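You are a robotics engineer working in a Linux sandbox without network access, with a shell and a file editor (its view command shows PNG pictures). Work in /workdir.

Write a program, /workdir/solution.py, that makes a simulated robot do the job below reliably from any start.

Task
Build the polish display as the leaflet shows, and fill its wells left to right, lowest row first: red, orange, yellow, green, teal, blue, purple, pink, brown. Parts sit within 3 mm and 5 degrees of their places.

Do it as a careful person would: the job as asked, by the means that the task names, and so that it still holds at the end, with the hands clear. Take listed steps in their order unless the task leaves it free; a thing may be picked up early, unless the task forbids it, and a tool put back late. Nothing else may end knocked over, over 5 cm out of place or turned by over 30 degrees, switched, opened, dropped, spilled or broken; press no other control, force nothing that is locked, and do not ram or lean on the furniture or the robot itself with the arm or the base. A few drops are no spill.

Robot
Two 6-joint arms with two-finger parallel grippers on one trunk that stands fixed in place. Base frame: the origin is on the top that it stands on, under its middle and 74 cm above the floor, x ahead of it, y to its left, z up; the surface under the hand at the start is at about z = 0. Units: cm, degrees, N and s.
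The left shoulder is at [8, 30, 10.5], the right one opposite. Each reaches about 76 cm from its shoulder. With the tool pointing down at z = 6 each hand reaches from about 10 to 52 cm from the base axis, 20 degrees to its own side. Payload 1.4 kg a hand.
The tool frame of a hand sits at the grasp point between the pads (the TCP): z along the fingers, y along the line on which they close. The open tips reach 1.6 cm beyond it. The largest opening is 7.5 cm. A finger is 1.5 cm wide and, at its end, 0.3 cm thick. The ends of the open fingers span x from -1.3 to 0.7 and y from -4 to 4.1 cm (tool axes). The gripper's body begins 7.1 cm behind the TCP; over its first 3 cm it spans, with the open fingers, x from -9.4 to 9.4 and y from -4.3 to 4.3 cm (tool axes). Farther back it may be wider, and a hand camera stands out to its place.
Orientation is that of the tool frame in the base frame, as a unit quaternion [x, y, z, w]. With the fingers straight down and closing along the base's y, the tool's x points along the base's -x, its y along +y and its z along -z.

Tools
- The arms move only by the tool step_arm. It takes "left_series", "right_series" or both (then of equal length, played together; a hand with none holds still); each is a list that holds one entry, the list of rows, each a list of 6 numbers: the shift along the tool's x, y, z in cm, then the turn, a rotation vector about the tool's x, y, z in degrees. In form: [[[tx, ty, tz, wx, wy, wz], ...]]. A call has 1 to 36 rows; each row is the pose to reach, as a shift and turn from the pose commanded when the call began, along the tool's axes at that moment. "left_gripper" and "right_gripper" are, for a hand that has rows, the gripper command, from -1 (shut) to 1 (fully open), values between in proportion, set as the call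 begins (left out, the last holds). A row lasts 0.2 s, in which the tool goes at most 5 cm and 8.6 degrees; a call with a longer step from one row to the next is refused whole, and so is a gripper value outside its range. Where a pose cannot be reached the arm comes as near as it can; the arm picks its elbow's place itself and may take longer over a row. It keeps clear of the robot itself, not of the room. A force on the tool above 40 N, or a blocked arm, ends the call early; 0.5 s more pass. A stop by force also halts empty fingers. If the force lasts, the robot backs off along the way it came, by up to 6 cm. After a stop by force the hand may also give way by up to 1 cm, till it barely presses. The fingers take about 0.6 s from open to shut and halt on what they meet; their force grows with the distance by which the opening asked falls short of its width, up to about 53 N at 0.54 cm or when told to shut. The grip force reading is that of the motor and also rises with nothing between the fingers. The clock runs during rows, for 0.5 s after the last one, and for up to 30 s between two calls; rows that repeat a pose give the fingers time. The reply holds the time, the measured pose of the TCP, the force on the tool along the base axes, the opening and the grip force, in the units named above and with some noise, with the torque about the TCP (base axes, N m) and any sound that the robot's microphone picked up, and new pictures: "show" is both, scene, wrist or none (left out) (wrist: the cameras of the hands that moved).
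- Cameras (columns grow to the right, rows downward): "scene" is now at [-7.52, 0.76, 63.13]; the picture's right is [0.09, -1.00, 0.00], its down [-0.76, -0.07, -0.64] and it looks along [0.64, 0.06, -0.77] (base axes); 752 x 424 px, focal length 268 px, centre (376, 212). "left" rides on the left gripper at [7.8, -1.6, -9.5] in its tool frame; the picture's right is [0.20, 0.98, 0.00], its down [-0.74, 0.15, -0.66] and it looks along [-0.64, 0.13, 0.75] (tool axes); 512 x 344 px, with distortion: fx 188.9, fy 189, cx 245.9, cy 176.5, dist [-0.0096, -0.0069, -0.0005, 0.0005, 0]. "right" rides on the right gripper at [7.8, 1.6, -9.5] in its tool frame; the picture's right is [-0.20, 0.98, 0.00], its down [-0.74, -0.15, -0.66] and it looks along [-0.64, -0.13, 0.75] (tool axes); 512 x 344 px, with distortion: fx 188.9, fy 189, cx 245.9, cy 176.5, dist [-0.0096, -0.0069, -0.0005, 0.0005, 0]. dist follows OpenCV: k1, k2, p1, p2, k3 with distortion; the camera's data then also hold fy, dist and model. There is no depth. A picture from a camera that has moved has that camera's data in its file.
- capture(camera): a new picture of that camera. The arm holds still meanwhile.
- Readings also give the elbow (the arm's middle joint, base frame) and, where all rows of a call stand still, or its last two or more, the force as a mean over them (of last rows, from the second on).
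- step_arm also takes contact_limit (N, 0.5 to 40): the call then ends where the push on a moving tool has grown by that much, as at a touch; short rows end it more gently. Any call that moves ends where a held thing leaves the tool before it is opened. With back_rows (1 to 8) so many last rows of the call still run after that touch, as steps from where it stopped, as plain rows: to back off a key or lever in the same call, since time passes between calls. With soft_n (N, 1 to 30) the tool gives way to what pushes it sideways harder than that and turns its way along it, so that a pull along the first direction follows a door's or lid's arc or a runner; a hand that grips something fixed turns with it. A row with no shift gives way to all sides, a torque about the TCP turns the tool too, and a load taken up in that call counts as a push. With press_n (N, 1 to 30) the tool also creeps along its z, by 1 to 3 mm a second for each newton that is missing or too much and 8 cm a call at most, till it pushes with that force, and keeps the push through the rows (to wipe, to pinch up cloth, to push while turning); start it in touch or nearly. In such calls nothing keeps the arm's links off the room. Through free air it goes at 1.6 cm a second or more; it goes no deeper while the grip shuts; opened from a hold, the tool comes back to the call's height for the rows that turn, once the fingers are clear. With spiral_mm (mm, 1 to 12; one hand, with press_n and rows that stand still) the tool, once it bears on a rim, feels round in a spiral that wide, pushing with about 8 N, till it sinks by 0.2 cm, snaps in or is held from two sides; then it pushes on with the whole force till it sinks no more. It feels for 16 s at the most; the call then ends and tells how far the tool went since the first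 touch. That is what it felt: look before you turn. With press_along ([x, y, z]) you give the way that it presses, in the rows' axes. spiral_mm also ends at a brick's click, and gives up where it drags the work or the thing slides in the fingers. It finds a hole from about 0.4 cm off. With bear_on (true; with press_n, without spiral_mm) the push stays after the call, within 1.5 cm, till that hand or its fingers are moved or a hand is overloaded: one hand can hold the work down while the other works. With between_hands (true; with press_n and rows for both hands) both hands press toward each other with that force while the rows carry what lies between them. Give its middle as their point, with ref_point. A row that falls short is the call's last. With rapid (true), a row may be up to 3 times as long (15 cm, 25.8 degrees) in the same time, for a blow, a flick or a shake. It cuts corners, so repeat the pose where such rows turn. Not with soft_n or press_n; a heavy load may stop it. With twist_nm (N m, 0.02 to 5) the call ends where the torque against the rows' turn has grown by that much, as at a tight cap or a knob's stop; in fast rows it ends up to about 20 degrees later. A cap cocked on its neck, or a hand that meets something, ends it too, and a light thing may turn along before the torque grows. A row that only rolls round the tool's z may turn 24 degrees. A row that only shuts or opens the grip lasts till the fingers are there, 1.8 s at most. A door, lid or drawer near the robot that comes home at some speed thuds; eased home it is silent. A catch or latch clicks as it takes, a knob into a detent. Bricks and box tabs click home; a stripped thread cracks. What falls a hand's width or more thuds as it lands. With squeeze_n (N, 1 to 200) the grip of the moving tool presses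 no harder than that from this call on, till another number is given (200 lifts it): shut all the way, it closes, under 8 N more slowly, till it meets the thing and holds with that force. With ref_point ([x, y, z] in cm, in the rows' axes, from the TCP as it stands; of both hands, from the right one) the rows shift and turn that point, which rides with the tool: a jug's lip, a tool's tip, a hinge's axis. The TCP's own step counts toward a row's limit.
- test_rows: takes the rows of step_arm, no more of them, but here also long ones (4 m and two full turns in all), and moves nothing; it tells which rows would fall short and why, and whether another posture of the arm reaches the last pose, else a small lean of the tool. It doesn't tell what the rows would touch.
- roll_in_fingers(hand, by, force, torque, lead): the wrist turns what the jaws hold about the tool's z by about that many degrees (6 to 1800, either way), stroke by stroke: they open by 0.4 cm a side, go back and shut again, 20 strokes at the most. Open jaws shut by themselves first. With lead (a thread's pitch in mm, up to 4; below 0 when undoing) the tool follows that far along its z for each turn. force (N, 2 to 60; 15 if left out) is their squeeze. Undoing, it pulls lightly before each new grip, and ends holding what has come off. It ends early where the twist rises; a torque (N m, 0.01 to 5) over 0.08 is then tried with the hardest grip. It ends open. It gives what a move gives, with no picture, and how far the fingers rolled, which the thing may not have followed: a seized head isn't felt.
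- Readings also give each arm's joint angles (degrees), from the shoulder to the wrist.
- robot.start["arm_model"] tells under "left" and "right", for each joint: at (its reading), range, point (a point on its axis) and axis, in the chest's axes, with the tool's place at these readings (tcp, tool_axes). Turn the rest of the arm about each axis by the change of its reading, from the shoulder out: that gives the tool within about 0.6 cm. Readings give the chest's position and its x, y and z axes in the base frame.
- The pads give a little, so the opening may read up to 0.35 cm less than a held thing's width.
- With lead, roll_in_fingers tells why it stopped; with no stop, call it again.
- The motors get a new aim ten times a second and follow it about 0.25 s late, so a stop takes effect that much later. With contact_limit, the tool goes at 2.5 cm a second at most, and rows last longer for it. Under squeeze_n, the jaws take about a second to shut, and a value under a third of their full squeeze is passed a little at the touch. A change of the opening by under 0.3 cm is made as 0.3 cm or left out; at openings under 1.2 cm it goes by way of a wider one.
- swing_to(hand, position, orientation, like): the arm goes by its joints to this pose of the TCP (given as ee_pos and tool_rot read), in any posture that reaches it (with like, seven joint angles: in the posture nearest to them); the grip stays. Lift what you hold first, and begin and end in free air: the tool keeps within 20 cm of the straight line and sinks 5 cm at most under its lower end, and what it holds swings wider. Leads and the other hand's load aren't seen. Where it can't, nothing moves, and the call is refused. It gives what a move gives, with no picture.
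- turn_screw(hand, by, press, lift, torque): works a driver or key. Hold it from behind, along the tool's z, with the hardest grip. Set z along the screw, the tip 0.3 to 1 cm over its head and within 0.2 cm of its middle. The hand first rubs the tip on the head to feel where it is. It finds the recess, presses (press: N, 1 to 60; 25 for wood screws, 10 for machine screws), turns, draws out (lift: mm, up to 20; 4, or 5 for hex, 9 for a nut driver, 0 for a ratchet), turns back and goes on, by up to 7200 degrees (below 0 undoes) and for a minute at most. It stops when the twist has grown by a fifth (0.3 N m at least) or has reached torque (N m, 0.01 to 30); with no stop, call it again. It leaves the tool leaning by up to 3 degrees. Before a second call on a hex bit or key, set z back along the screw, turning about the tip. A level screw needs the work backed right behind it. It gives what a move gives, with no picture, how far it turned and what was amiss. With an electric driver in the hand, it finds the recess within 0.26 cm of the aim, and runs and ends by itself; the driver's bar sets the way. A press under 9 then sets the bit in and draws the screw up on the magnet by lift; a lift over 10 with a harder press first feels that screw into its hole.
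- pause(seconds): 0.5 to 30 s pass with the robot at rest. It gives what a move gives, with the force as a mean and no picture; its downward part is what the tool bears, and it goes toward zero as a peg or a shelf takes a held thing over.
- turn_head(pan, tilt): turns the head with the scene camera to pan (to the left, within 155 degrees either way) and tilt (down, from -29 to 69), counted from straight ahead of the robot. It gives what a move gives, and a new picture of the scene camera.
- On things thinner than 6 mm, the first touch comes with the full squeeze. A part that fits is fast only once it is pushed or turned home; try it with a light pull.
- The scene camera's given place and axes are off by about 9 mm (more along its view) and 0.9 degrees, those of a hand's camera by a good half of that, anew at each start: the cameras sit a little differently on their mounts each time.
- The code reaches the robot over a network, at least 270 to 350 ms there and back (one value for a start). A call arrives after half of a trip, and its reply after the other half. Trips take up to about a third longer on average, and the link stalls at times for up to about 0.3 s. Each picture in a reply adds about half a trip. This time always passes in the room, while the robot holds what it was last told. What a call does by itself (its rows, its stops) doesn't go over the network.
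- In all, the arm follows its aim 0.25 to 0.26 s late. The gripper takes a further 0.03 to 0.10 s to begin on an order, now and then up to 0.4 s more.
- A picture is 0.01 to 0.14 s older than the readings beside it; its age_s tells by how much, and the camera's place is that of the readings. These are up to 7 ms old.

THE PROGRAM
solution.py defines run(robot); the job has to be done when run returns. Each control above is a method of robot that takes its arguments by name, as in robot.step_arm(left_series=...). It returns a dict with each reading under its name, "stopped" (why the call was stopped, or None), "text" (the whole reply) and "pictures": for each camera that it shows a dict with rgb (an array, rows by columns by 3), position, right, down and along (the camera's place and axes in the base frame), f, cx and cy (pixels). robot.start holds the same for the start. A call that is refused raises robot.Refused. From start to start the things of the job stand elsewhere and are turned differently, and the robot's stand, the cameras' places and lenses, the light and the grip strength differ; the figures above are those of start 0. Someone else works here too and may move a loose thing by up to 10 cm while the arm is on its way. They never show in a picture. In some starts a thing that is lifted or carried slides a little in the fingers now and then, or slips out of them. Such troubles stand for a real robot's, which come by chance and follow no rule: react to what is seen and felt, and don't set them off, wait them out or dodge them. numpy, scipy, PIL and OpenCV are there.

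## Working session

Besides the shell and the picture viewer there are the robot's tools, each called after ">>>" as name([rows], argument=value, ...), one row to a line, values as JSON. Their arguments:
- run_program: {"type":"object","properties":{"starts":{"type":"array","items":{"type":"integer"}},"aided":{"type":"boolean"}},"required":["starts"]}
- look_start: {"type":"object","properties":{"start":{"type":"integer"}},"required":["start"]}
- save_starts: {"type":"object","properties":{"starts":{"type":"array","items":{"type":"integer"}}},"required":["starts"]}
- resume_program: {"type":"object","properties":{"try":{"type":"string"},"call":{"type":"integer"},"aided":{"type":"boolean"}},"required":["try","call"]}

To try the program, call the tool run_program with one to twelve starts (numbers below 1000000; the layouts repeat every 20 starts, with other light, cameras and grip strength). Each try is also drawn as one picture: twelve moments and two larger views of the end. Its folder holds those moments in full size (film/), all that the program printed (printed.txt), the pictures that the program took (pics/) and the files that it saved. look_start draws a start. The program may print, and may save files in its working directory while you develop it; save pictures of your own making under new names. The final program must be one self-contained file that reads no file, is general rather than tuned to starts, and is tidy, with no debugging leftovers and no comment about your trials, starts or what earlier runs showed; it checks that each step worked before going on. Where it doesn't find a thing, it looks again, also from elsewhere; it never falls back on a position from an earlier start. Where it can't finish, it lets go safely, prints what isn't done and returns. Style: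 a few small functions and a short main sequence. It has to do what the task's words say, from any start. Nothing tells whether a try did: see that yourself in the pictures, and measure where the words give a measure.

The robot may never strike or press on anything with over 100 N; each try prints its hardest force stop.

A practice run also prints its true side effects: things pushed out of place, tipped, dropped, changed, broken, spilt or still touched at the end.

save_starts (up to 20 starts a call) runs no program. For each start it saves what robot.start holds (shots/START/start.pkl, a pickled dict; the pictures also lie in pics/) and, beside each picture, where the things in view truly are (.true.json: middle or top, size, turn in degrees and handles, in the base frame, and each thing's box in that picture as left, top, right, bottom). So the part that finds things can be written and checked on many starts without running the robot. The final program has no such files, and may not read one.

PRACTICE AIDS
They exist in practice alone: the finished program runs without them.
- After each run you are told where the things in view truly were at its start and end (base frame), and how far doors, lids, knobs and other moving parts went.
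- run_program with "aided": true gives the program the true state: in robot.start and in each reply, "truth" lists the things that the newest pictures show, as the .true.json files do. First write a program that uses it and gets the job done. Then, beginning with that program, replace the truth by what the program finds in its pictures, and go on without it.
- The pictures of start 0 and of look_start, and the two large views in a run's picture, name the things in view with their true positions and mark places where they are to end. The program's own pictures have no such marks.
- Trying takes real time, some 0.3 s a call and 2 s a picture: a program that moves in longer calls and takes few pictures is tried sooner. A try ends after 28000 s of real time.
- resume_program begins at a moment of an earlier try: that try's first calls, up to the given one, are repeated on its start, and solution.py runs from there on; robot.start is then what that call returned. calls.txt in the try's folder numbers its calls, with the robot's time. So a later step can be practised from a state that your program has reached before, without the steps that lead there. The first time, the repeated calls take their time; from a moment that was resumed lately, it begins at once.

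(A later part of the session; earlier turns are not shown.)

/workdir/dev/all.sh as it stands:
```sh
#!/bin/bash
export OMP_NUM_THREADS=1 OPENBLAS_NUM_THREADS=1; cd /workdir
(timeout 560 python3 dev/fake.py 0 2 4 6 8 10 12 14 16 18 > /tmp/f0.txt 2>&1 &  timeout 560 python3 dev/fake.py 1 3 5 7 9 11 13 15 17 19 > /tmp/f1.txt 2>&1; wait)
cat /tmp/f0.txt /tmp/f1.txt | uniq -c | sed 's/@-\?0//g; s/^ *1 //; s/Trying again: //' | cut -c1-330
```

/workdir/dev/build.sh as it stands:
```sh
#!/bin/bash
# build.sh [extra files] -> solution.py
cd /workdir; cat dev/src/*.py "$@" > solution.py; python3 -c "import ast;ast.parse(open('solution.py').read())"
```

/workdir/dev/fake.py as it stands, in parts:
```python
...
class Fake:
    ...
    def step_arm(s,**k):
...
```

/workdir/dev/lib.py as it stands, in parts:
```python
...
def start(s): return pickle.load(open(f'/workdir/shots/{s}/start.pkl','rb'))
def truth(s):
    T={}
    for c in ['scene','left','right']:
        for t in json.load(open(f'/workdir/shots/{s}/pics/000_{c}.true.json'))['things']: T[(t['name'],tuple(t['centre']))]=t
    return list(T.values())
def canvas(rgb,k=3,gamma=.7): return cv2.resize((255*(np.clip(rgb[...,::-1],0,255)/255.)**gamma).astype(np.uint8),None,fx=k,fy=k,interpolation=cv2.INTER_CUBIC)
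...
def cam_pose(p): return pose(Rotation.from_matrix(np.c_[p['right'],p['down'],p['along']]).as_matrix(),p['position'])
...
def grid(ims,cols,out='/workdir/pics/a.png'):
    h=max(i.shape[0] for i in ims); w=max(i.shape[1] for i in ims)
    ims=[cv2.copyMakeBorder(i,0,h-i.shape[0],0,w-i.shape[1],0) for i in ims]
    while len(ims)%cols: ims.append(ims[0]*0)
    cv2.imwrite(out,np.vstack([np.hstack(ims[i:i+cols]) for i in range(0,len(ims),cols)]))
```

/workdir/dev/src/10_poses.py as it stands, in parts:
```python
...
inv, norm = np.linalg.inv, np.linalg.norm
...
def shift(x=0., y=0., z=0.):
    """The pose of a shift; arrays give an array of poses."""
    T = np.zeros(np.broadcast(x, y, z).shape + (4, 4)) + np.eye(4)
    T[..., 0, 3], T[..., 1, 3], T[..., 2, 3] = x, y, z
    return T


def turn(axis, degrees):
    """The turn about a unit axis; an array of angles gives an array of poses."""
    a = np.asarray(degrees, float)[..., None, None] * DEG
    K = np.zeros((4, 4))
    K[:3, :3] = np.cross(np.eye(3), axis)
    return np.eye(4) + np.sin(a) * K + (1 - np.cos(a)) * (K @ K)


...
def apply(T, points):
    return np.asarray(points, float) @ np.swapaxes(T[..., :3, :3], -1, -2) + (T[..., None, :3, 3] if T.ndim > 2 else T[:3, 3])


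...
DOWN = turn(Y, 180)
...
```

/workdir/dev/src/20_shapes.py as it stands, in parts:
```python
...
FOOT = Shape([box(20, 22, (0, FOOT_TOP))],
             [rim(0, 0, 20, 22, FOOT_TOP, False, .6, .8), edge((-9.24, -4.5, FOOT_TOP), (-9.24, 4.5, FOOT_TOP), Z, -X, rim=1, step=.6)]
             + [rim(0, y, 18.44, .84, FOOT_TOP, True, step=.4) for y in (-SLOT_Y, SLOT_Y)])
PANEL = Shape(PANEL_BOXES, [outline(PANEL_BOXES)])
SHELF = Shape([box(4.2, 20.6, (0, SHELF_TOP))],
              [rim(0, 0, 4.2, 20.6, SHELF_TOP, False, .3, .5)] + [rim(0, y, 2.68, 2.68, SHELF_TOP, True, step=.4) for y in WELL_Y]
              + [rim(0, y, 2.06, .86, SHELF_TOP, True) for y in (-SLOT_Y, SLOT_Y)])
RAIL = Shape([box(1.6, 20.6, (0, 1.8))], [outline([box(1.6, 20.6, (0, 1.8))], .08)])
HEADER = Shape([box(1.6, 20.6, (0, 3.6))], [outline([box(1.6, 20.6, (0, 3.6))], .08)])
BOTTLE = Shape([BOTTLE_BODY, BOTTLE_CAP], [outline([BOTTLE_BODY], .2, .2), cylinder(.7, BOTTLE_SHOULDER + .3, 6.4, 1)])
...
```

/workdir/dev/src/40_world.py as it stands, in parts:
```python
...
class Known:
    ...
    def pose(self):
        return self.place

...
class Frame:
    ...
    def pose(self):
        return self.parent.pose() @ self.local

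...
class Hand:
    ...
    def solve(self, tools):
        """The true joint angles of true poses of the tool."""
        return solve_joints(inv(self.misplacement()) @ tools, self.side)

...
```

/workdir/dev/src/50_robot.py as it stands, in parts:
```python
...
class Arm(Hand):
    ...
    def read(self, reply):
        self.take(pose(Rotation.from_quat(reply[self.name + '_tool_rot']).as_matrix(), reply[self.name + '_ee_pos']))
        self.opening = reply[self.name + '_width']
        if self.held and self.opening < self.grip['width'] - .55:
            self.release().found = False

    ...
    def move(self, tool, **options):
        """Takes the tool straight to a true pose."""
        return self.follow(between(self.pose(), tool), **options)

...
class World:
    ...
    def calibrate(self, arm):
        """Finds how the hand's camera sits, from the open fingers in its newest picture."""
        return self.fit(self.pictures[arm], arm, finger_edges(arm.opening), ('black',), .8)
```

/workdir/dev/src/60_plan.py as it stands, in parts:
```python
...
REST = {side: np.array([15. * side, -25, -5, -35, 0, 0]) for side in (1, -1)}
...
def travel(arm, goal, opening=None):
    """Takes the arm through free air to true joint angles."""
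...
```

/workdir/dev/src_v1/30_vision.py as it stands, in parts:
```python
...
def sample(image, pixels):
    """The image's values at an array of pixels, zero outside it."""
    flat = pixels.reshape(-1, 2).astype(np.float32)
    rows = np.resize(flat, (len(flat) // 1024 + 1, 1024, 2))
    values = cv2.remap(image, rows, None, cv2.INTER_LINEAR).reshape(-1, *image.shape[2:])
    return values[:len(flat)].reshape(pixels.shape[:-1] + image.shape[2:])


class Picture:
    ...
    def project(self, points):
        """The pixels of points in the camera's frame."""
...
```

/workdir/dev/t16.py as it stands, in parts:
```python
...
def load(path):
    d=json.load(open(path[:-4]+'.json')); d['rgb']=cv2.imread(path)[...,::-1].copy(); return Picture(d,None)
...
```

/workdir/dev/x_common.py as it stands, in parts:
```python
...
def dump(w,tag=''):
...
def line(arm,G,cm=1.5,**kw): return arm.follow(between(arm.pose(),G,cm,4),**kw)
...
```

```bash
cd /workdir && time dev/all.sh
```

```text
0 20s 399 calls 194 pics sid:L0.8/45 sid:L0.8/45 she:R4.2/15 she:R4.2/30@1 she:L4.2/0>R1.6/90@-7>L4.2/30@1 rai:L1.6/0 red:Rc1.4/30 ora:R2.6/15 yel:R2.6/15 gre:Rc1.4/45 tea:L2.6/15 blu:Rc1.4/30 pur:R2.6/60 pin:Rc1.4/45 bro:L2.6/30 hea:L1.6/15@-2>R3.6/90@2
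2 21s 395 calls 200 pics sid:L0.8/45 sid:L0.8/45 she:R4.2/15 she:R4.2/30@1 she:L4.2/15@6>R1.6/90@-4>L4.2/30@1 rai:L1.6/15 red:R2.6/60>Lc1.4/45 ora:R2.6/30 yel:R2.6/15 gre:Rc1.4/45 tea:L2.6/30 blu:Rc1.4/30 pur:Rc1.4/45 pin:Rc1.4/45 bro:Rc1.4/45 hea:L1.6/30@-2>R3.6/90@2
missing brown bottle
4 20s 375 calls 188 pics sid:L0.8/45 sid:L0.8/45 she:R4.2/15 she:R4.2/30@1 she:L4.2/30@1 rai:L1.6/0 red:R2.6/30 ora:R2.6/15 yel:R2.6/15 gre:R2.6/30 tea:L2.6/30 blu:Rc1.4/30 pur:R2.6/45>Lc1.4/60@1 pin:Rc1.4/45 bro:L2.6/45@1 hea:L1.6/30@-2>R3.6/90@2
missing brown bottle
6 19s 373 calls 188 pics sid:L0.8/45 sid:L0.8/45 she:R4.2/15 she:R4.2/30@-1 she:L4.2/30@-2 rai:L1.6/0 red:R2.6/30 ora:R2.6/15 yel:R2.6/120>L2.6/15 gre:R2.6/30@1 tea:L2.6/30 blu:Rc1.4/45 pur:Rc1.4/45 pin:Lc1.4/45 bro:L2.6/30@1 hea:L1.6/15@-2>R3.6/90@2
8 19s 399 calls 200 pics sid:L0.8/45 sid:L0.8/45 she:R4.2/15 she:R4.2/30@1 she:L4.2/30@-2 rai:L1.6/0 red:R2.6/45>Lc1.4/60@1 ora:R2.6/75>L2.6/15 yel:R2.6/15 gre:Rc1.4/45 tea:Rc1.4/30 blu:R2.6/30 pur:R2.6/60>Lc1.4/45 pin:L2.6/45 bro:L2.6/30@-1 hea:L1.6/30@-2>R3.6/90@2
10 24s 388 calls 194 pics sid:L0.8/45 sid:L0.8/45 she:L4.2/15 she:L4.2/15 she:L4.2/30@-2 rai:L1.6/0 red:L2.6/30 ora:L2.6/30@1 yel:R2.6/105>Lc1.4/15 gre:L2.6/135>Rc1.4/75 tea:L2.6/15 blu:Rc1.4/45 pur:Lc1.4/45 pin:L2.6/30@1 bro:L2.6/30@-1 hea:L1.6/30@-2>R3.6/90@2
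12 21s 432 calls 212 pics sid:L0.8/45 sid:L0.8/45 she:R4.2/15 she:R4.2/30@1 she:L4.2/0>R1.6/90@7>L4.2/30@-1 rai:L1.6/0 red:R2.6/30 ora:Rc1.4/60 yel:R2.6/120>L2.6/15 gre:R2.6/30@1 tea:Lc1.4/45 blu:R2.6/30@1 pur:R2.6/60 pin:L2.6/45@1 bro:R2.6/105>L2.6/30@1 hea:L1.6/15@-2>R3.6/90@-7>L1.6/60
14 18s 380 calls 194 pics sid:L0.8/45 sid:L0.8/45 she:R4.2/30@1 she:R4.2/30@1 she:L4.2/30@1 rai:L1.6/0 red:R2.6/30 ora:R2.6/30@-1 yel:R2.6/30 gre:Rc1.4/45 tea:L2.6/45 blu:Rc1.4/45 pur:R2.6/45>Lc1.4/75 pin:R2.6/105>L2.6/30@-1 bro:L2.6/30 hea:L1.6/30@-2>R3.6/90@2
     20 no grip fits the green bottle.
16 28s 211 calls 105 pics sid:L0.8/45 sid:L0.8/45 she:R4.2/15 she:R4.2/30@-1 she:L4.2/30@1 rai:L1.6/0 red:R2.6/30 ora:R2.6/105>Lc1.4/15 yel:R2.6/15 FAIL the green bottle is not in its place
18 24s 425 calls 212 pics sid:L0.8/45 sid:L0.8/45 she:R4.2/15 she:R4.2/30@1 she:L4.2/30@1 rai:L1.6/0 red:Rc1.4/60>L2.6/180>R2.6/30 ora:R2.6/75>L2.6/15 yel:R2.6/45 gre:R2.6/105>Lc1.4/30 tea:L2.6/15 blu:R2.6/30 pur:R2.6/120>L2.6/30@1 pin:L2.6/45@1 bro:Lc1.4/60 hea:L1.6/30@-2>R3.6/90@2
     20 no grip fits the red bottle.
1 24s 133 calls 66 pics sid:L0.8/45 sid:L0.8/45 she:R4.2/30@1 she:L4.2/15 she:L4.2/30@1 rai:L1.6/0 FAIL the red bottle is not in its place
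     20 no grip fits the shelf.
3 97s 91 calls 44 pics sid:L0.8/45 sid:L0.8/45 she:R4.2/30@1 she:L4.2/15 FAIL the shelf is not in its place
     20 no grip fits the yellow bottle.
5 31s 180 calls 88 pics sid:L0.8/45 sid:L0.8/45 she:R4.2/15 she:R4.2/15 she:L4.2/30@2 rai:L1.6/15 red:R2.6/15 ora:R2.6/15 FAIL the yellow bottle is not in its place
     20 no grip fits the yellow bottle.
7 30s 177 calls 88 pics sid:L0.8/45 sid:L0.8/45 she:R4.2/30@1 she:R4.2/30@-1 she:L4.2/30@1 rai:L1.6/0 red:R2.6/30 ora:R2.6/30 FAIL the yellow bottle is not in its place
     20 no grip fits the red bottle.
9 24s 158 calls 78 pics sid:L0.8/45 sid:L0.8/45 she:R4.2/30@1 she:L4.2/15 she:L4.2/0>R1.6/90@-7>L4.2/30@-2 rai:L1.6/0 FAIL the red bottle is not in its place
     20 no grip fits the green bottle.
11 25s 229 calls 111 pics sid:L0.8/45 sid:L0.8/45 she:R4.2/30@1 she:R4.2/30@1 she:L4.2/0>R1.6/90@-8>L4.2/30@1 rai:L1.6/0 red:R2.6/30 ora:R2.6/30 yel:Rc1.4/30 FAIL the green bottle is not in its place
     20 no grip fits the shelf.
13 98s 88 calls 44 pics sid:L0.8/45 sid:L0.8/45 she:R4.2/30@1 she:R4.2/30@1 FAIL the shelf is not in its place
15 20s 374 calls 182 pics sid:L0.8/45 sid:L0.8/45 she:R4.2/15 she:R4.2/30@1 she:L4.2/30@1 rai:L1.6/0 red:R2.6/30 ora:R2.6/15 yel:R2.6/15 gre:R2.6/30 tea:R2.6/75 blu:R2.6/30 pur:Rc1.4/45 pin:L2.6/45@1 bro:Lc1.4/60 hea:L1.6/30@-2>R3.6/90@2
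17 18s 369 calls 188 pics sid:L0.8/45 sid:L0.8/45 she:R4.2/30@1 she:L4.2/15 she:L4.2/30@-2 rai:L1.6/15 red:L2.6/45@1 ora:R2.6/30 yel:R2.6/60>Lc1.4/45 gre:Rc1.4/45 tea:L2.6/30@1 blu:Rc1.4/45 pur:Lc1.4/60@-1 pin:L2.6/30@1 bro:L2.6/30 hea:L1.6/30@-2>R3.6/90@2
     20 no grip fits the shelf.
19 98s 91 calls 44 pics sid:L0.8/45 sid:L0.8/45 she:R4.2/30@-1 she:R4.2/30@1 FAIL the shelf is not in its place
real	7m49.258s
user	11m14.675s
sys	0m9.926s
```

View /workdir/start0/pics/000_scene.png

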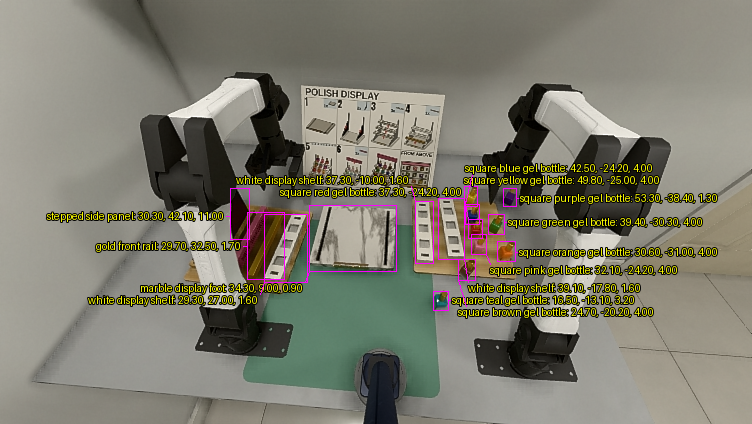

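```bash
cd /workdir && cat > dev/x_rec.py <<'EOF'
# ---- dev only: record survey pictures
import pickle
def run(robot):
    w = World(robot); rec = [robot.start]
    for a in w.arms: print(a.name, w.calibrate(a))
    for a in w.arms:
        a.move(shift(0,-2*a.side,6)@a.pose()@turn(Y,-20))
        travel(a, REST[a.side])
    rec.append(robot.step_arm(left_series=[[[0.]*6]*2], right_series=[[[0.]*6]*2], show='wrist'))
    for pan, tilt in ((35,55),(0,52),(-35,55)):
        rec.append(robot.turn_head(pan=pan, tilt=tilt))
    for a in w.arms:
        travel(a, a.solve(shift(38, a.side*28, 26)@turn(Z,-a.side*5)@turn(Y,-50)@DOWN))
        rec.append(robot.step_arm(**{a.name+'_series':[[[0.]*6]*2]}, show='wrist'))
    pickle.dump([{k:v for k,v in r.items()} for r in rec], open('rec.pkl','wb'))
EOF
dev/build.sh dev/x_rec.py
```

```text
(no output)
```

>>> run_program(starts=[0,1,2,3], aided=true)

```text
start 0: the program ran to its end; ended at 26 s after 12 calls; force stops 0; side effects: none; picture: runs/019_start0/film.png
truly, at the start (base frame, cm): marble display foot middle [34.3, 9.0, 0.9], turned -90.0 degrees; stepped side panel middle [30.6, 47.5, 11.0], turned -94.0 degrees; stepped side panel middle [30.3, 42.1, 11.0], turned -94.0 degrees; white display shelf middle [29.3, 27.0, 1.6], turned -4.0 degrees; square red gel bottle middle [37.3, -24.2, 4.0], turned -90.0 degrees; square orange gel bottle middle [30.6, -31.0, 4.0], turned -173.0 degrees; square yellow gel bottle middle [49.8, -25.0, 4.0], turned 151.0 degrees; white display shelf middle [37.3, -10.0, 1.6], turned 0.0 degrees; square green gel bottle middle [39.4, -30.3, 4.0], turned -123.0 degrees; square teal gel bottle middle [16.5, -13.1, 3.2], turned -173.0 degrees; square blue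 gel bottle middle [42.5, -24.2, 4.0], turned -90.0 degrees; white display shelf middle [39.1, -17.8, 1.6], turned 2.0 degrees; square purple gel bottle middle [53.3, -38.4, 1.3], turned -118.0 degrees; square pink gel bottle middle [32.1, -24.2, 4.0], turned -90.0 degrees; square brown gel bottle middle [24.7, -20.2, 4.0], turned 47.0 degrees; gold front rail middle [29.7, 32.5, 1.7], turned -4.0 degrees
truly, at the end (base frame, cm): marble display foot middle [34.3, 9.0, 0.9], turned -90.0 degrees; stepped side panel middle [30.6, 47.5, 11.0], turned -94.0 degrees; stepped side panel middle [30.3, 42.1, 11.0], turned -94.0 degrees; white display shelf middle [29.3, 27.0, 1.6], turned -4.0 degrees; square red gel bottle middle [37.3, -24.2, 4.0], turned -90.0 degrees; square orange gel bottle middle [30.6, -31.0, 4.0], turned -173.0 degrees; square yellow gel bottle middle [49.8, -25.0, 4.0], turned 151.0 degrees; white display shelf middle [37.3, -10.0, 1.6], turned 0.0 degrees; square green gel bottle middle [39.4, -30.3, 4.0], turned -123.0 degrees; square teal gel bottle middle [16.5, -13.1, 3.2], turned -173.0 degrees; square blue gel bottle middle [42.5, -24.2, 4.0], turned -90.0 degrees; white display shelf middle [39.1, -17.8, 1.6], turned 2.0 degrees; square purple gel bottle middle [53.3, -38.4, 1.3], turned -118.0 degrees; square pink gel bottle middle [32.1, -24.2, 4.0], turned -90.0 degrees; square brown gel bottle middle [24.7, -20.2, 4.0], turned 47.0 degrees; gold front rail middle [29.7, 32.5, 1.7], turned -4.0 degrees
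left 0.9866226582676443
right 0.9169432996760793

start 1: the program ran to its end; ended at 27 s after 12 calls; force stops 0; side effects: none; picture: runs/019_start1/film.png
truly, at the start (base frame, cm): marble display foot middle [37.9, 15.2, 0.9], turned -85.0 degrees; stepped side panel middle [36.7, 54.0, 11.0], turned -90.0 degrees; stepped side panel middle [36.6, 48.6, 11.0], turned -90.0 degrees; white display shelf middle [36.5, 33.4, 1.6], turned 0.0 degrees; square red gel bottle middle [55.1, -26.2, 1.3], turned 85.0 degrees; square orange gel bottle middle [32.1, -25.4, 4.0], turned -90.0 degrees; square yellow gel bottle middle [47.7, -19.2, 4.0], turned -90.0 degrees; white display shelf middle [36.4, -2.0, 1.6], turned 173.0 degrees; square green gel bottle middle [47.9, -32.3, 1.3], turned -159.0 degrees; square teal gel bottle middle [19.5, -11.0, 3.2], turned 6.0 degrees; square blue gel bottle middle [42.5, -19.2, 4.0], turned -90.0 degrees; white display shelf middle [37.3, -12.2, 1.6], turned 0.0 degrees; square purple gel bottle middle [37.3, -25.4, 4.0], turned -90.0 degrees; square pink gel bottle middle [32.1, -19.2, 4.0], turned -90.0 degrees; square brown gel bottle middle [14.3, -15.8, 3.2], turned -112.0 degrees; gold front rail middle [36.5, 39.0, 1.7], turned 0.0 degrees
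truly, at the end (base frame, cm): marble display foot middle [37.9, 15.2, 0.9], turned -85.0 degrees; stepped side panel middle [36.7, 54.0, 11.0], turned -90.0 degrees; stepped side panel middle [36.6, 48.6, 11.0], turned -90.0 degrees; white display shelf middle [36.5, 33.4, 1.6], turned 0.0 degrees; square red gel bottle middle [55.1, -26.2, 1.3], turned 85.0 degrees; square orange gel bottle middle [32.1, -25.4, 4.0], turned -90.0 degrees; square yellow gel bottle middle [47.7, -19.2, 4.0], turned -90.0 degrees; white display shelf middle [36.4, -2.0, 1.6], turned 173.0 degrees; square green gel bottle middle [47.9, -32.3, 1.3], turned -159.0 degrees; square teal gel bottle middle [19.5, -11.0, 3.2], turned 6.0 degrees; square blue gel bottle middle [42.5, -19.2, 4.0], turned -90.0 degrees; white display shelf middle [37.3, -12.2, 1.6], turned 0.0 degrees; square purple gel bottle middle [37.3, -25.4, 4.0], turned -90.0 degrees; square pink gel bottle middle [32.1, -19.2, 4.0], turned -90.0 degrees; square brown gel bottle middle [14.3, -15.8, 3.2], turned -112.0 degrees; gold front rail middle [36.5, 39.0, 1.7], turned 0.0 degrees
left 0.9933812611797193
right 0.9886443141637556

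start 2: the program ran to its end; ended at 26 s after 12 calls; force stops 0; side effects: none; picture: runs/019_start2/film.png
truly, at the start (base frame, cm): marble display foot middle [38.4, 5.7, 0.9], turned -88.0 degrees; stepped side panel middle [37.3, 44.0, 11.0], turned -90.0 degrees; stepped side panel middle [37.3, 38.6, 11.0], turned -90.0 degrees; white display shelf middle [39.4, 21.3, 1.6], turned 179.0 degrees; square red gel bottle middle [54.9, -40.5, 1.3], turned 143.0 degrees; square orange gel bottle middle [32.1, -35.4, 4.0], turned -90.0 degrees; square yellow gel bottle middle [50.0, -27.7, 4.0], turned -92.0 degrees; white display shelf middle [37.3, -15.0, 1.6], turned 0.0 degrees; square green gel bottle middle [42.5, -35.4, 4.0], turned -90.0 degrees; square teal gel bottle middle [18.1, -17.2, 3.2], turned -27.0 degrees; square blue gel bottle middle [42.5, -29.2, 4.0], turned -90.0 degrees; white display shelf middle [37.3, -22.2, 1.6], turned 0.0 degrees; square purple gel bottle middle [37.3, -35.4, 4.0], turned -90.0 degrees; square pink gel bottle middle [32.1, -29.2, 4.0], turned -90.0 degrees; square brown gel bottle middle [25.8, -41.0, 3.2], turned 58.0 degrees; gold front rail middle [37.3, 29.0, 1.7], turned 0.0 degrees
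truly, at the end (base frame, cm): marble display foot middle [38.4, 5.7, 0.9], turned -88.0 degrees; stepped side panel middle [37.3, 44.0, 11.0], turned -90.0 degrees; stepped side panel middle [37.3, 38.6, 11.0], turned -90.0 degrees; white display shelf middle [39.4, 21.3, 1.6], turned 179.0 degrees; square red gel bottle middle [54.9, -40.5, 1.3], turned 143.0 degrees; square orange gel bottle middle [32.1, -35.4, 4.0], turned -90.0 degrees; square yellow gel bottle middle [50.0, -27.7, 4.0], turned -92.0 degrees; white display shelf middle [37.3, -15.0, 1.6], turned 0.0 degrees; square green gel bottle middle [42.5, -35.4, 4.0], turned -90.0 degrees; square teal gel bottle middle [18.1, -17.2, 3.2], turned -27.0 degrees; square blue gel bottle middle [42.5, -29.2, 4.0], turned -90.0 degrees; white display shelf middle [37.3, -22.2, 1.6], turned 0.0 degrees; square purple gel bottle middle [37.3, -35.4, 4.0], turned -90.0 degrees; square pink gel bottle middle [32.1, -29.2, 4.0], turned -90.0 degrees; square brown gel bottle middle [25.8, -41.0, 3.2], turned 58.0 degrees; gold front rail middle [37.3, 29.0, 1.7], turned 0.0 degrees
left 0.8175016099073079
right 0.9119558607288806

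start 3: the program ran to its end; ended at 26 s after 12 calls; force stops 0; side effects: none; picture: runs/019_start3/film.png
truly, at the start (base frame, cm): marble display foot middle [38.8, 16.1, 0.9], turned -96.0 degrees; stepped side panel middle [34.9, 54.0, 11.0], turned -91.0 degrees; stepped side panel middle [34.8, 48.6, 11.0], turned -91.0 degrees; white display shelf middle [34.6, 33.4, 1.6], turned -1.0 degrees; square red gel bottle middle [35.9, -15.2, 4.0], turned -86.0 degrees; square orange gel bottle middle [31.1, -21.7, 4.0], turned -86.0 degrees; square yellow gel bottle middle [51.7, -14.0, 3.2], turned 88.0 degrees; white display shelf middle [35.0, -1.0, 1.6], turned 4.0 degrees; square green gel bottle middle [45.0, -21.7, 4.0], turned 162.0 degrees; square teal gel bottle middle [24.8, -24.8, 4.0], turned -23.0 degrees; square blue gel bottle middle [41.1, -14.9, 4.0], turned -86.0 degrees; white display shelf middle [35.5, -8.2, 1.6], turned 4.0 degrees; square purple gel bottle middle [34.3, -28.4, 1.3], turned -14.0 degrees; square pink gel bottle middle [30.7, -15.5, 4.0], turned -86.0 degrees; square brown gel bottle middle [12.8, -9.8, 3.2], turned -11.0 degrees; gold front rail middle [34.7, 39.0, 1.7], turned -1.0 degrees
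truly, at the end (base frame, cm): marble display foot middle [38.8, 16.1, 0.9], turned -96.0 degrees; stepped side panel middle [34.9, 54.0, 11.0], turned -91.0 degrees; stepped side panel middle [34.8, 48.6, 11.0], turned -91.0 degrees; white display shelf middle [34.6, 33.4, 1.6], turned -1.0 degrees; square red gel bottle middle [35.9, -15.2, 4.0], turned -86.0 degrees; square orange gel bottle middle [31.1, -21.7, 4.0], turned -86.0 degrees; square yellow gel bottle middle [51.7, -14.0, 3.2], turned 88.0 degrees; white display shelf middle [35.0, -1.0, 1.6], turned 4.0 degrees; square green gel bottle middle [45.0, -21.7, 4.0], turned 162.0 degrees; square teal gel bottle middle [24.8, -24.8, 4.0], turned -23.0 degrees; square blue gel bottle middle [41.1, -14.9, 4.0], turned -86.0 degrees; white display shelf middle [35.5, -8.2, 1.6], turned 4.0 degrees; square purple gel bottle middle [34.3, -28.4, 1.3], turned -14.0 degrees; square pink gel bottle middle [30.7, -15.5, 4.0], turned -86.0 degrees; square brown gel bottle middle [12.8, -9.8, 3.2], turned -11.0 degrees; gold front rail middle [34.7, 39.0, 1.7], turned -1.0 degrees
left 0.9324375935388947
right 0.9922891686169626
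```

```bash
cd /workdir && ls runs/019_start1 runs/019_start1/pics | head -40; python3 - <<'EOF'
import pickle,cv2,numpy as np
exec(open('/workdir/dev/lib.py').read())
r=pickle.load(open('/workdir/runs/019_start1/rec.pkl','rb'))
ims=[p['rgb'][...,::-1].copy() for x in r[1:] for p in x['pictures'].values()]
grid([ims[i] for i in (2,3,4)]+[np.hstack([ims[0][:, 60:436],ims[1][:,60:436]])],2)
for x in r:
    print([(t['name'],t['centre'],t['size'],t['yaw'],t['tilt']) for t in x['truth'] if not any(k in t['name'] for k in ('bottle','shelf','panel','foot','rail'))])
EOF
```

```text
runs/019_start1:
calls.txt
film
film.png
pics
printed.txt
rec.pkl
solution.py

runs/019_start1/pics:
000_left.json
000_left.png
000_right.json
000_right.png
000_scene.json
000_scene.png
007_left.json
007_left.png
007_right.json
007_right.png
008_scene.json
008_scene.png
009_scene.json
009_scene.png
010_scene.json
010_scene.png
012_left.json
012_left.png
015_right.json
015_right.png
[]
[]
[]
[]
[]
[]
[]
```

View /workdir/pics/a.png

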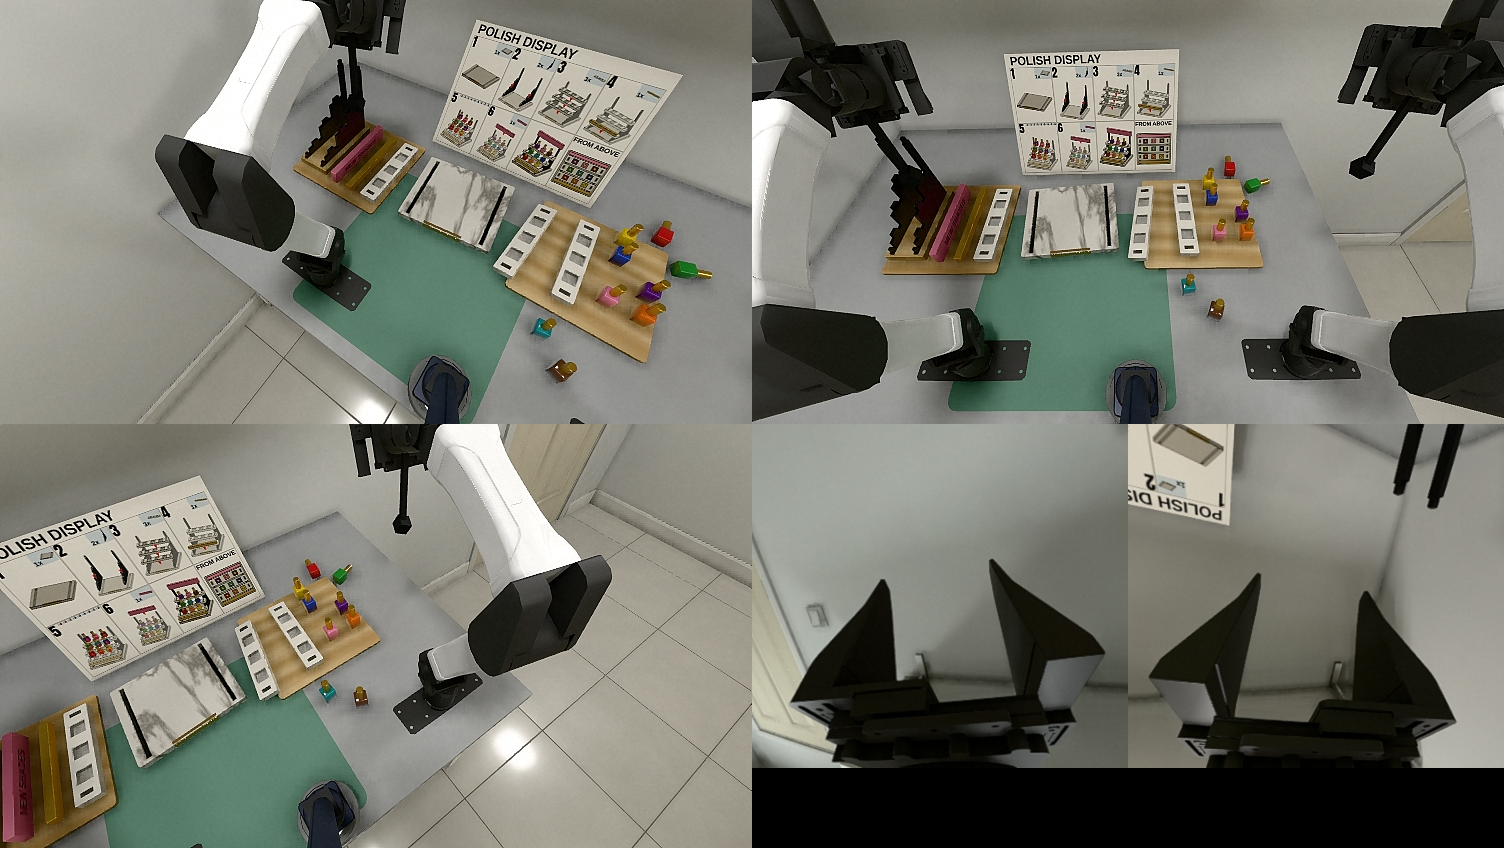

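```bash
cd /workdir && cat > dev/data.py <<'EOF'
# labelled scene pictures
exec(open('/workdir/dev/lib.py').read())
def tpose(t,shape):
    if shape is BOTTLE and t['tilt']>45: return shift(*t['centre'])@turn(Z,t['yaw'])@turn(Y,90)@shift(z=-3.2)
    return shift(*t['centre'])@turn(Z,t['yaw']+90)@shift(z=-t['size'][2]/2)
def klass(t):
    n=t['name']
    if 'bottle' in n: return n.split()[1],BOTTLE
    for k,s in (('foot',FOOT),('panel',PANEL),('shelf',SHELF),('rail',RAIL),('header',HEADER)):
        if k in n: return k,s
    return None,None
EOF
cat > dev/t20.py <<'EOF'
exec(open('/workdir/dev/data.py').read())
ims=[]
for s in range(20):
    st=start(s); d=st['pictures']['scene']; p=Picture(d,None); C=inv(cam_pose(d)); row=[]
    T={klass(t)[0]:t for t in truth(s)}
    for c in COLOURS:
        if c not in T: row.append(np.zeros((28,28,3),np.float32)); continue
        u,v=p.project(apply(C,T[c]['centre']))
        row.append(cv2.getRectSubPix(p.rgb,(28,28),(float(u),float(v))))
    ims.append(np.vstack(row))
cv2.imwrite('pics/a.png',canvas(np.hstack(ims),3,1))
EOF
python3 dev/t20.py
```

```text
(no output)
```

View /workdir/pics/a.png

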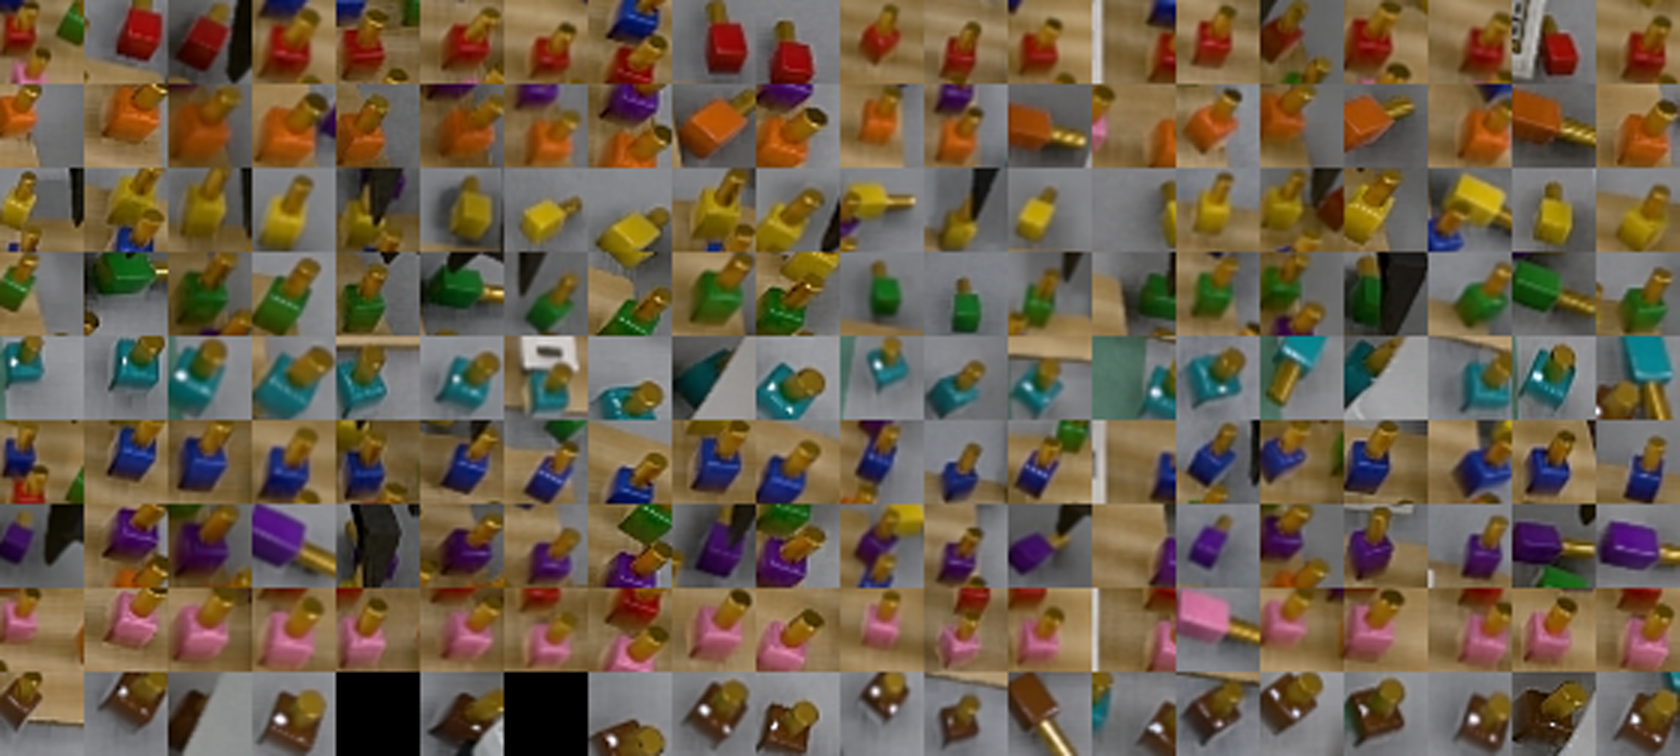

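```bash
cd /workdir && cat > dev/t21.py <<'EOF'
exec(open('/workdir/dev/data.py').read())
P=[]
def add(d,T):
    p=Picture(d,None); C=inv(cam_pose(d)); m=np.zeros(p.rgb.shape[:2],np.uint8)
    for t in T:
        if 'bottle' in t['name'] or 'rail' in t['name']:
            q=apply(C,t['centre'])
            if q[2]>3: u,v=p.project(q); cv2.circle(m,(int(u),int(v)),int(p.focal[0]*(4 if 'bottle' in t['name'] else 9)/q[2]),1,-1)
    g=cv2.GaussianBlur(p.rgb,(0,0),.7); flat=(np.abs(cv2.Sobel(g,-1,1,0))+np.abs(cv2.Sobel(g,-1,0,1))).max(2)<70
    k=(m>0)&flat; P.append(np.c_[p.hsv[k],p.rgb[k]])
for s in range(20):
    st=start(s)
    for c in st['pictures']: add(st['pictures'][c],truth(s))
for s in range(4):
    for x in pickle.load(open(f'runs/019_start{s}/rec.pkl','rb'))[2:5]: add(x['pictures']['scene'],truth(s))
P=np.vstack(P); P=P[P[:,1]>.15]; print(len(P)); np.random.shuffle(P)
h=(P[:,0]+45)%360-45; X0=np.interp(h,[-45,-15,65,315],[0,200,1000,1600]).astype(int)
A=np.full((420,1601,3),255,np.uint8); B=A.copy()
for im,y in ((A,P[:,1]*400),(B,P[:,2]*1.6)):
    im[np.clip(410-y,0,419).astype(int),X0]=np.clip(P[:,5:2:-1],0,255)
    for hh in list(range(-40,70,10))+list(range(90,315,30)):
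        x=int(np.interp(hh,[-45,-15,65,315],[0,200,1000,1600])); cv2.line(im,(x,0),(x,419),(200,200,200)); cv2.putText(im,str(hh),(x+2,415),0,.4,(0,0,0))
    for k in range(1,10): cv2.line(im,(0,410-40*k),(1600,410-40*k),(220,220,220)); cv2.putText(im,str(k/10 if im is A else 25*k),(2,410-40*k),0,.4,(0,0,0))
cv2.imwrite('pics/a.png',np.vstack([A,B]))
EOF
python3 dev/t21.py
```

```text
631151
```

View /workdir/pics/a.png

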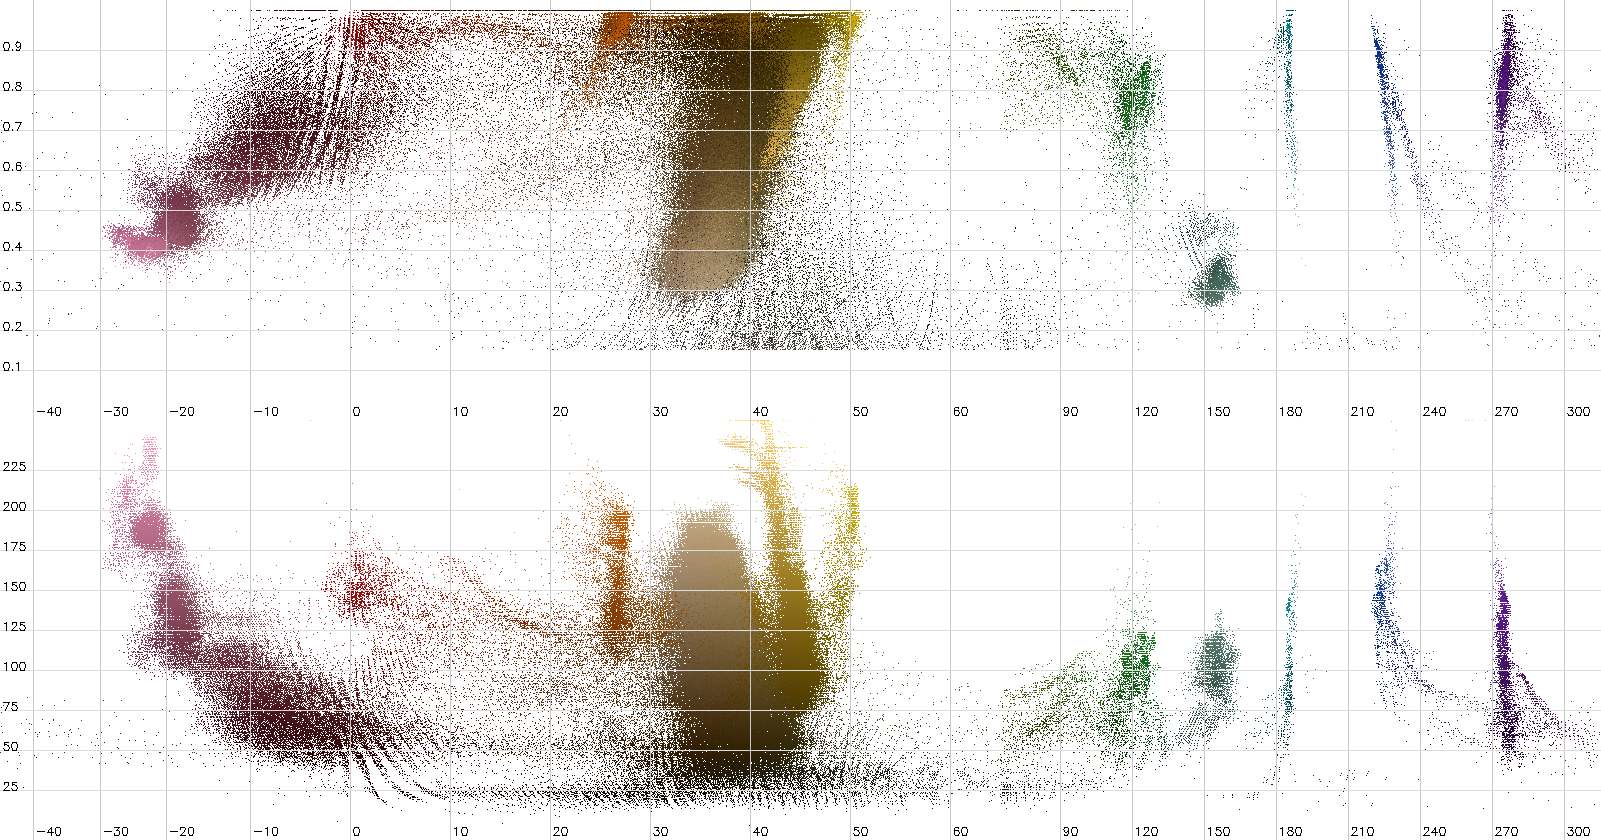

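```bash
cd /workdir && sed -e 's/P.append(np.c_\[p.hsv\[k\],p.rgb\[k\]\])/p.hsv[...,0]=cv2.cvtColor(p.rgb**2.2,cv2.COLOR_RGB2HSV)[...,0]; P.append(np.c_[p.hsv[k],p.rgb[k]])/' -e 's/\[-45,-15,65,315\]/[-45,-15,55,315]/g' dev/t21.py > dev/t22.py && python3 dev/t22.py
```

```text
631151
```

View /workdir/pics/a.png

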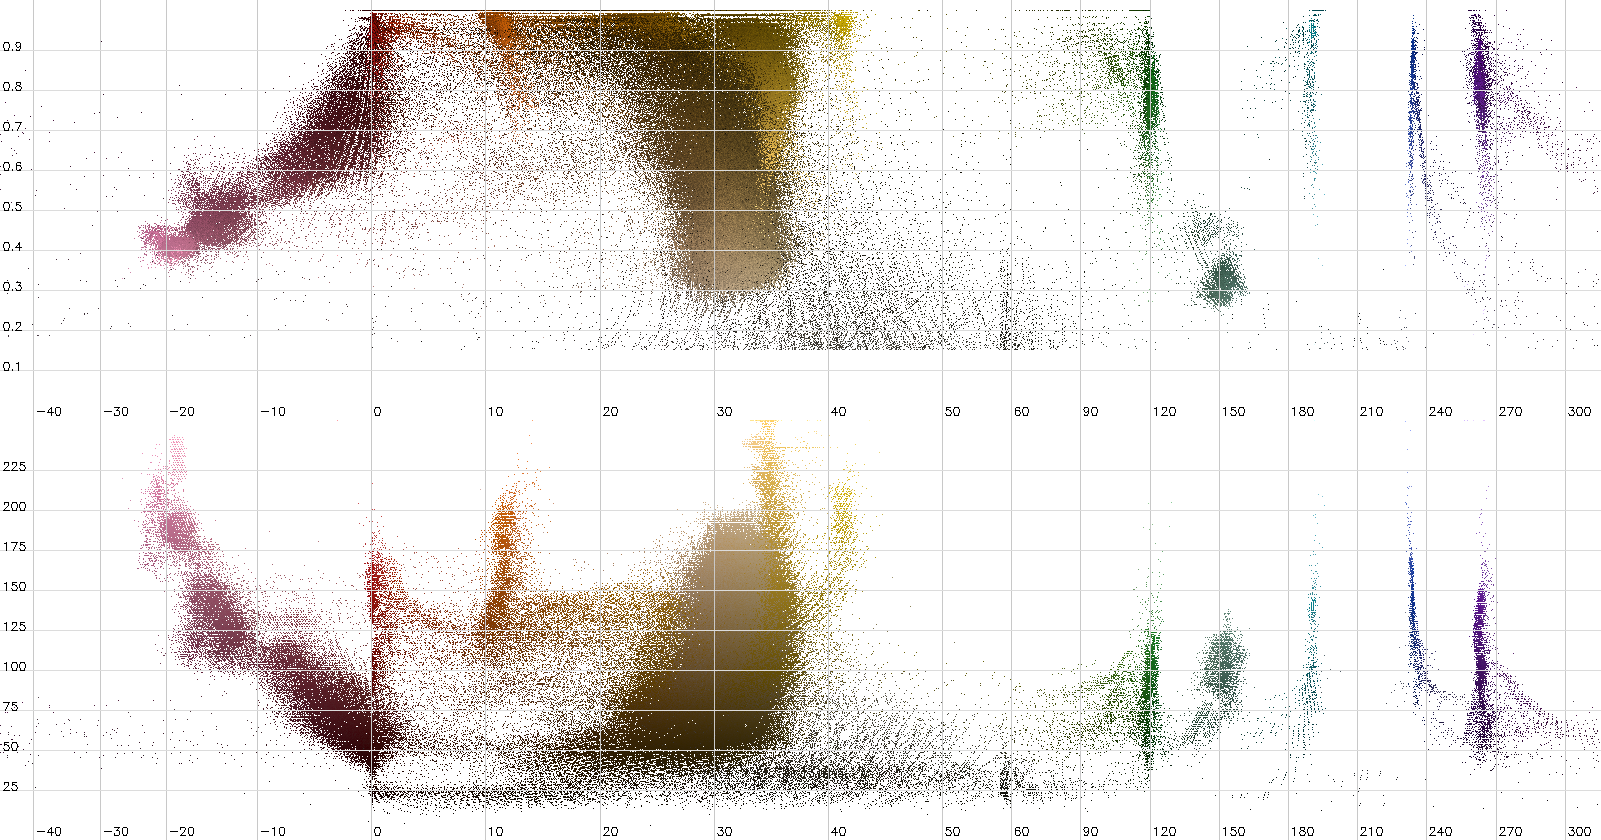

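```bash
cd /workdir && cat > dev/t23.py <<'EOF'
exec(open('/workdir/dev/data.py').read())
ims=[]
for s in range(0,20):
    st=start(s); d=st['pictures']['scene']; p=Picture(d,None); C=inv(cam_pose(d))
    f=[t for t in truth(s) if 'foot' in t['name']][0]
    # rectify on the plane of the leaflet of start 0, relative to the foot
    P=shift(62.4,f['centre'][1],13.3)@turn(Y,37)
    u,v=np.meshgrid(np.arange(34,-34,-.2),np.arange(22,-26,-.2))
    px=p.project(apply(C@P,np.stack([0*u,u,v],-1).reshape(-1,3))).reshape(*u.shape,2)
    im=canvas(sample(p.rgb,px),1,1); cv2.putText(im,str(s),(3,18),0,.6,(0,0,255),2); ims.append(im)
grid(ims,5)
for s in range(20):
    for c in ('scene','left','right'):
        for t in json.load(open(f'/workdir/shots/{s}/pics/000_{c}.true.json'))['things']:
            if klass(t)[0] in (None,'header'): print(s,c,t)
EOF
python3 dev/t23.py | cut -c1-250 | head -12
```

```text
4 scene {'name': 'pink header sign', 'centre': [33.5, 33.0, 2.6], 'size': [20.6, 1.6, 3.6], 'yaw': -3.0, 'tilt': 0, 'foot_top_z': [0.8, 4.4], 'box': [190, 230, 237, 320]}
4 left {'name': 'pink header sign', 'centre': [33.5, 33.0, 2.6], 'size': [20.6, 1.6, 3.6], 'yaw': -3.0, 'tilt': 0, 'foot_top_z': [0.8, 4.4], 'box': [253, -28, 331, 150]}
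4 right {'name': 'pink header sign', 'centre': [33.5, 33.0, 2.6], 'size': [20.6, 1.6, 3.6], 'yaw': -3.0, 'tilt': 0, 'foot_top_z': [0.8, 4.4]}
6 scene {'name': 'pink header sign', 'centre': [28.4, 38.3, 2.6], 'size': [20.6, 1.6, 3.6], 'yaw': 6.0, 'tilt': 0, 'foot_top_z': [0.8, 4.4], 'box': [241, 168, 263, 231]}
6 left {'name': 'pink header sign', 'centre': [28.4, 38.3, 2.6], 'size': [20.6, 1.6, 3.6], 'yaw': 6.0, 'tilt': 0, 'foot_top_z': [0.8, 4.4], 'box': [322, -27, 430, 138]}
6 right {'name': 'pink header sign', 'centre': [28.4, 38.3, 2.6], 'size': [20.6, 1.6, 3.6], 'yaw': 6.0, 'tilt': 0, 'foot_top_z': [0.8, 4.4]}
```

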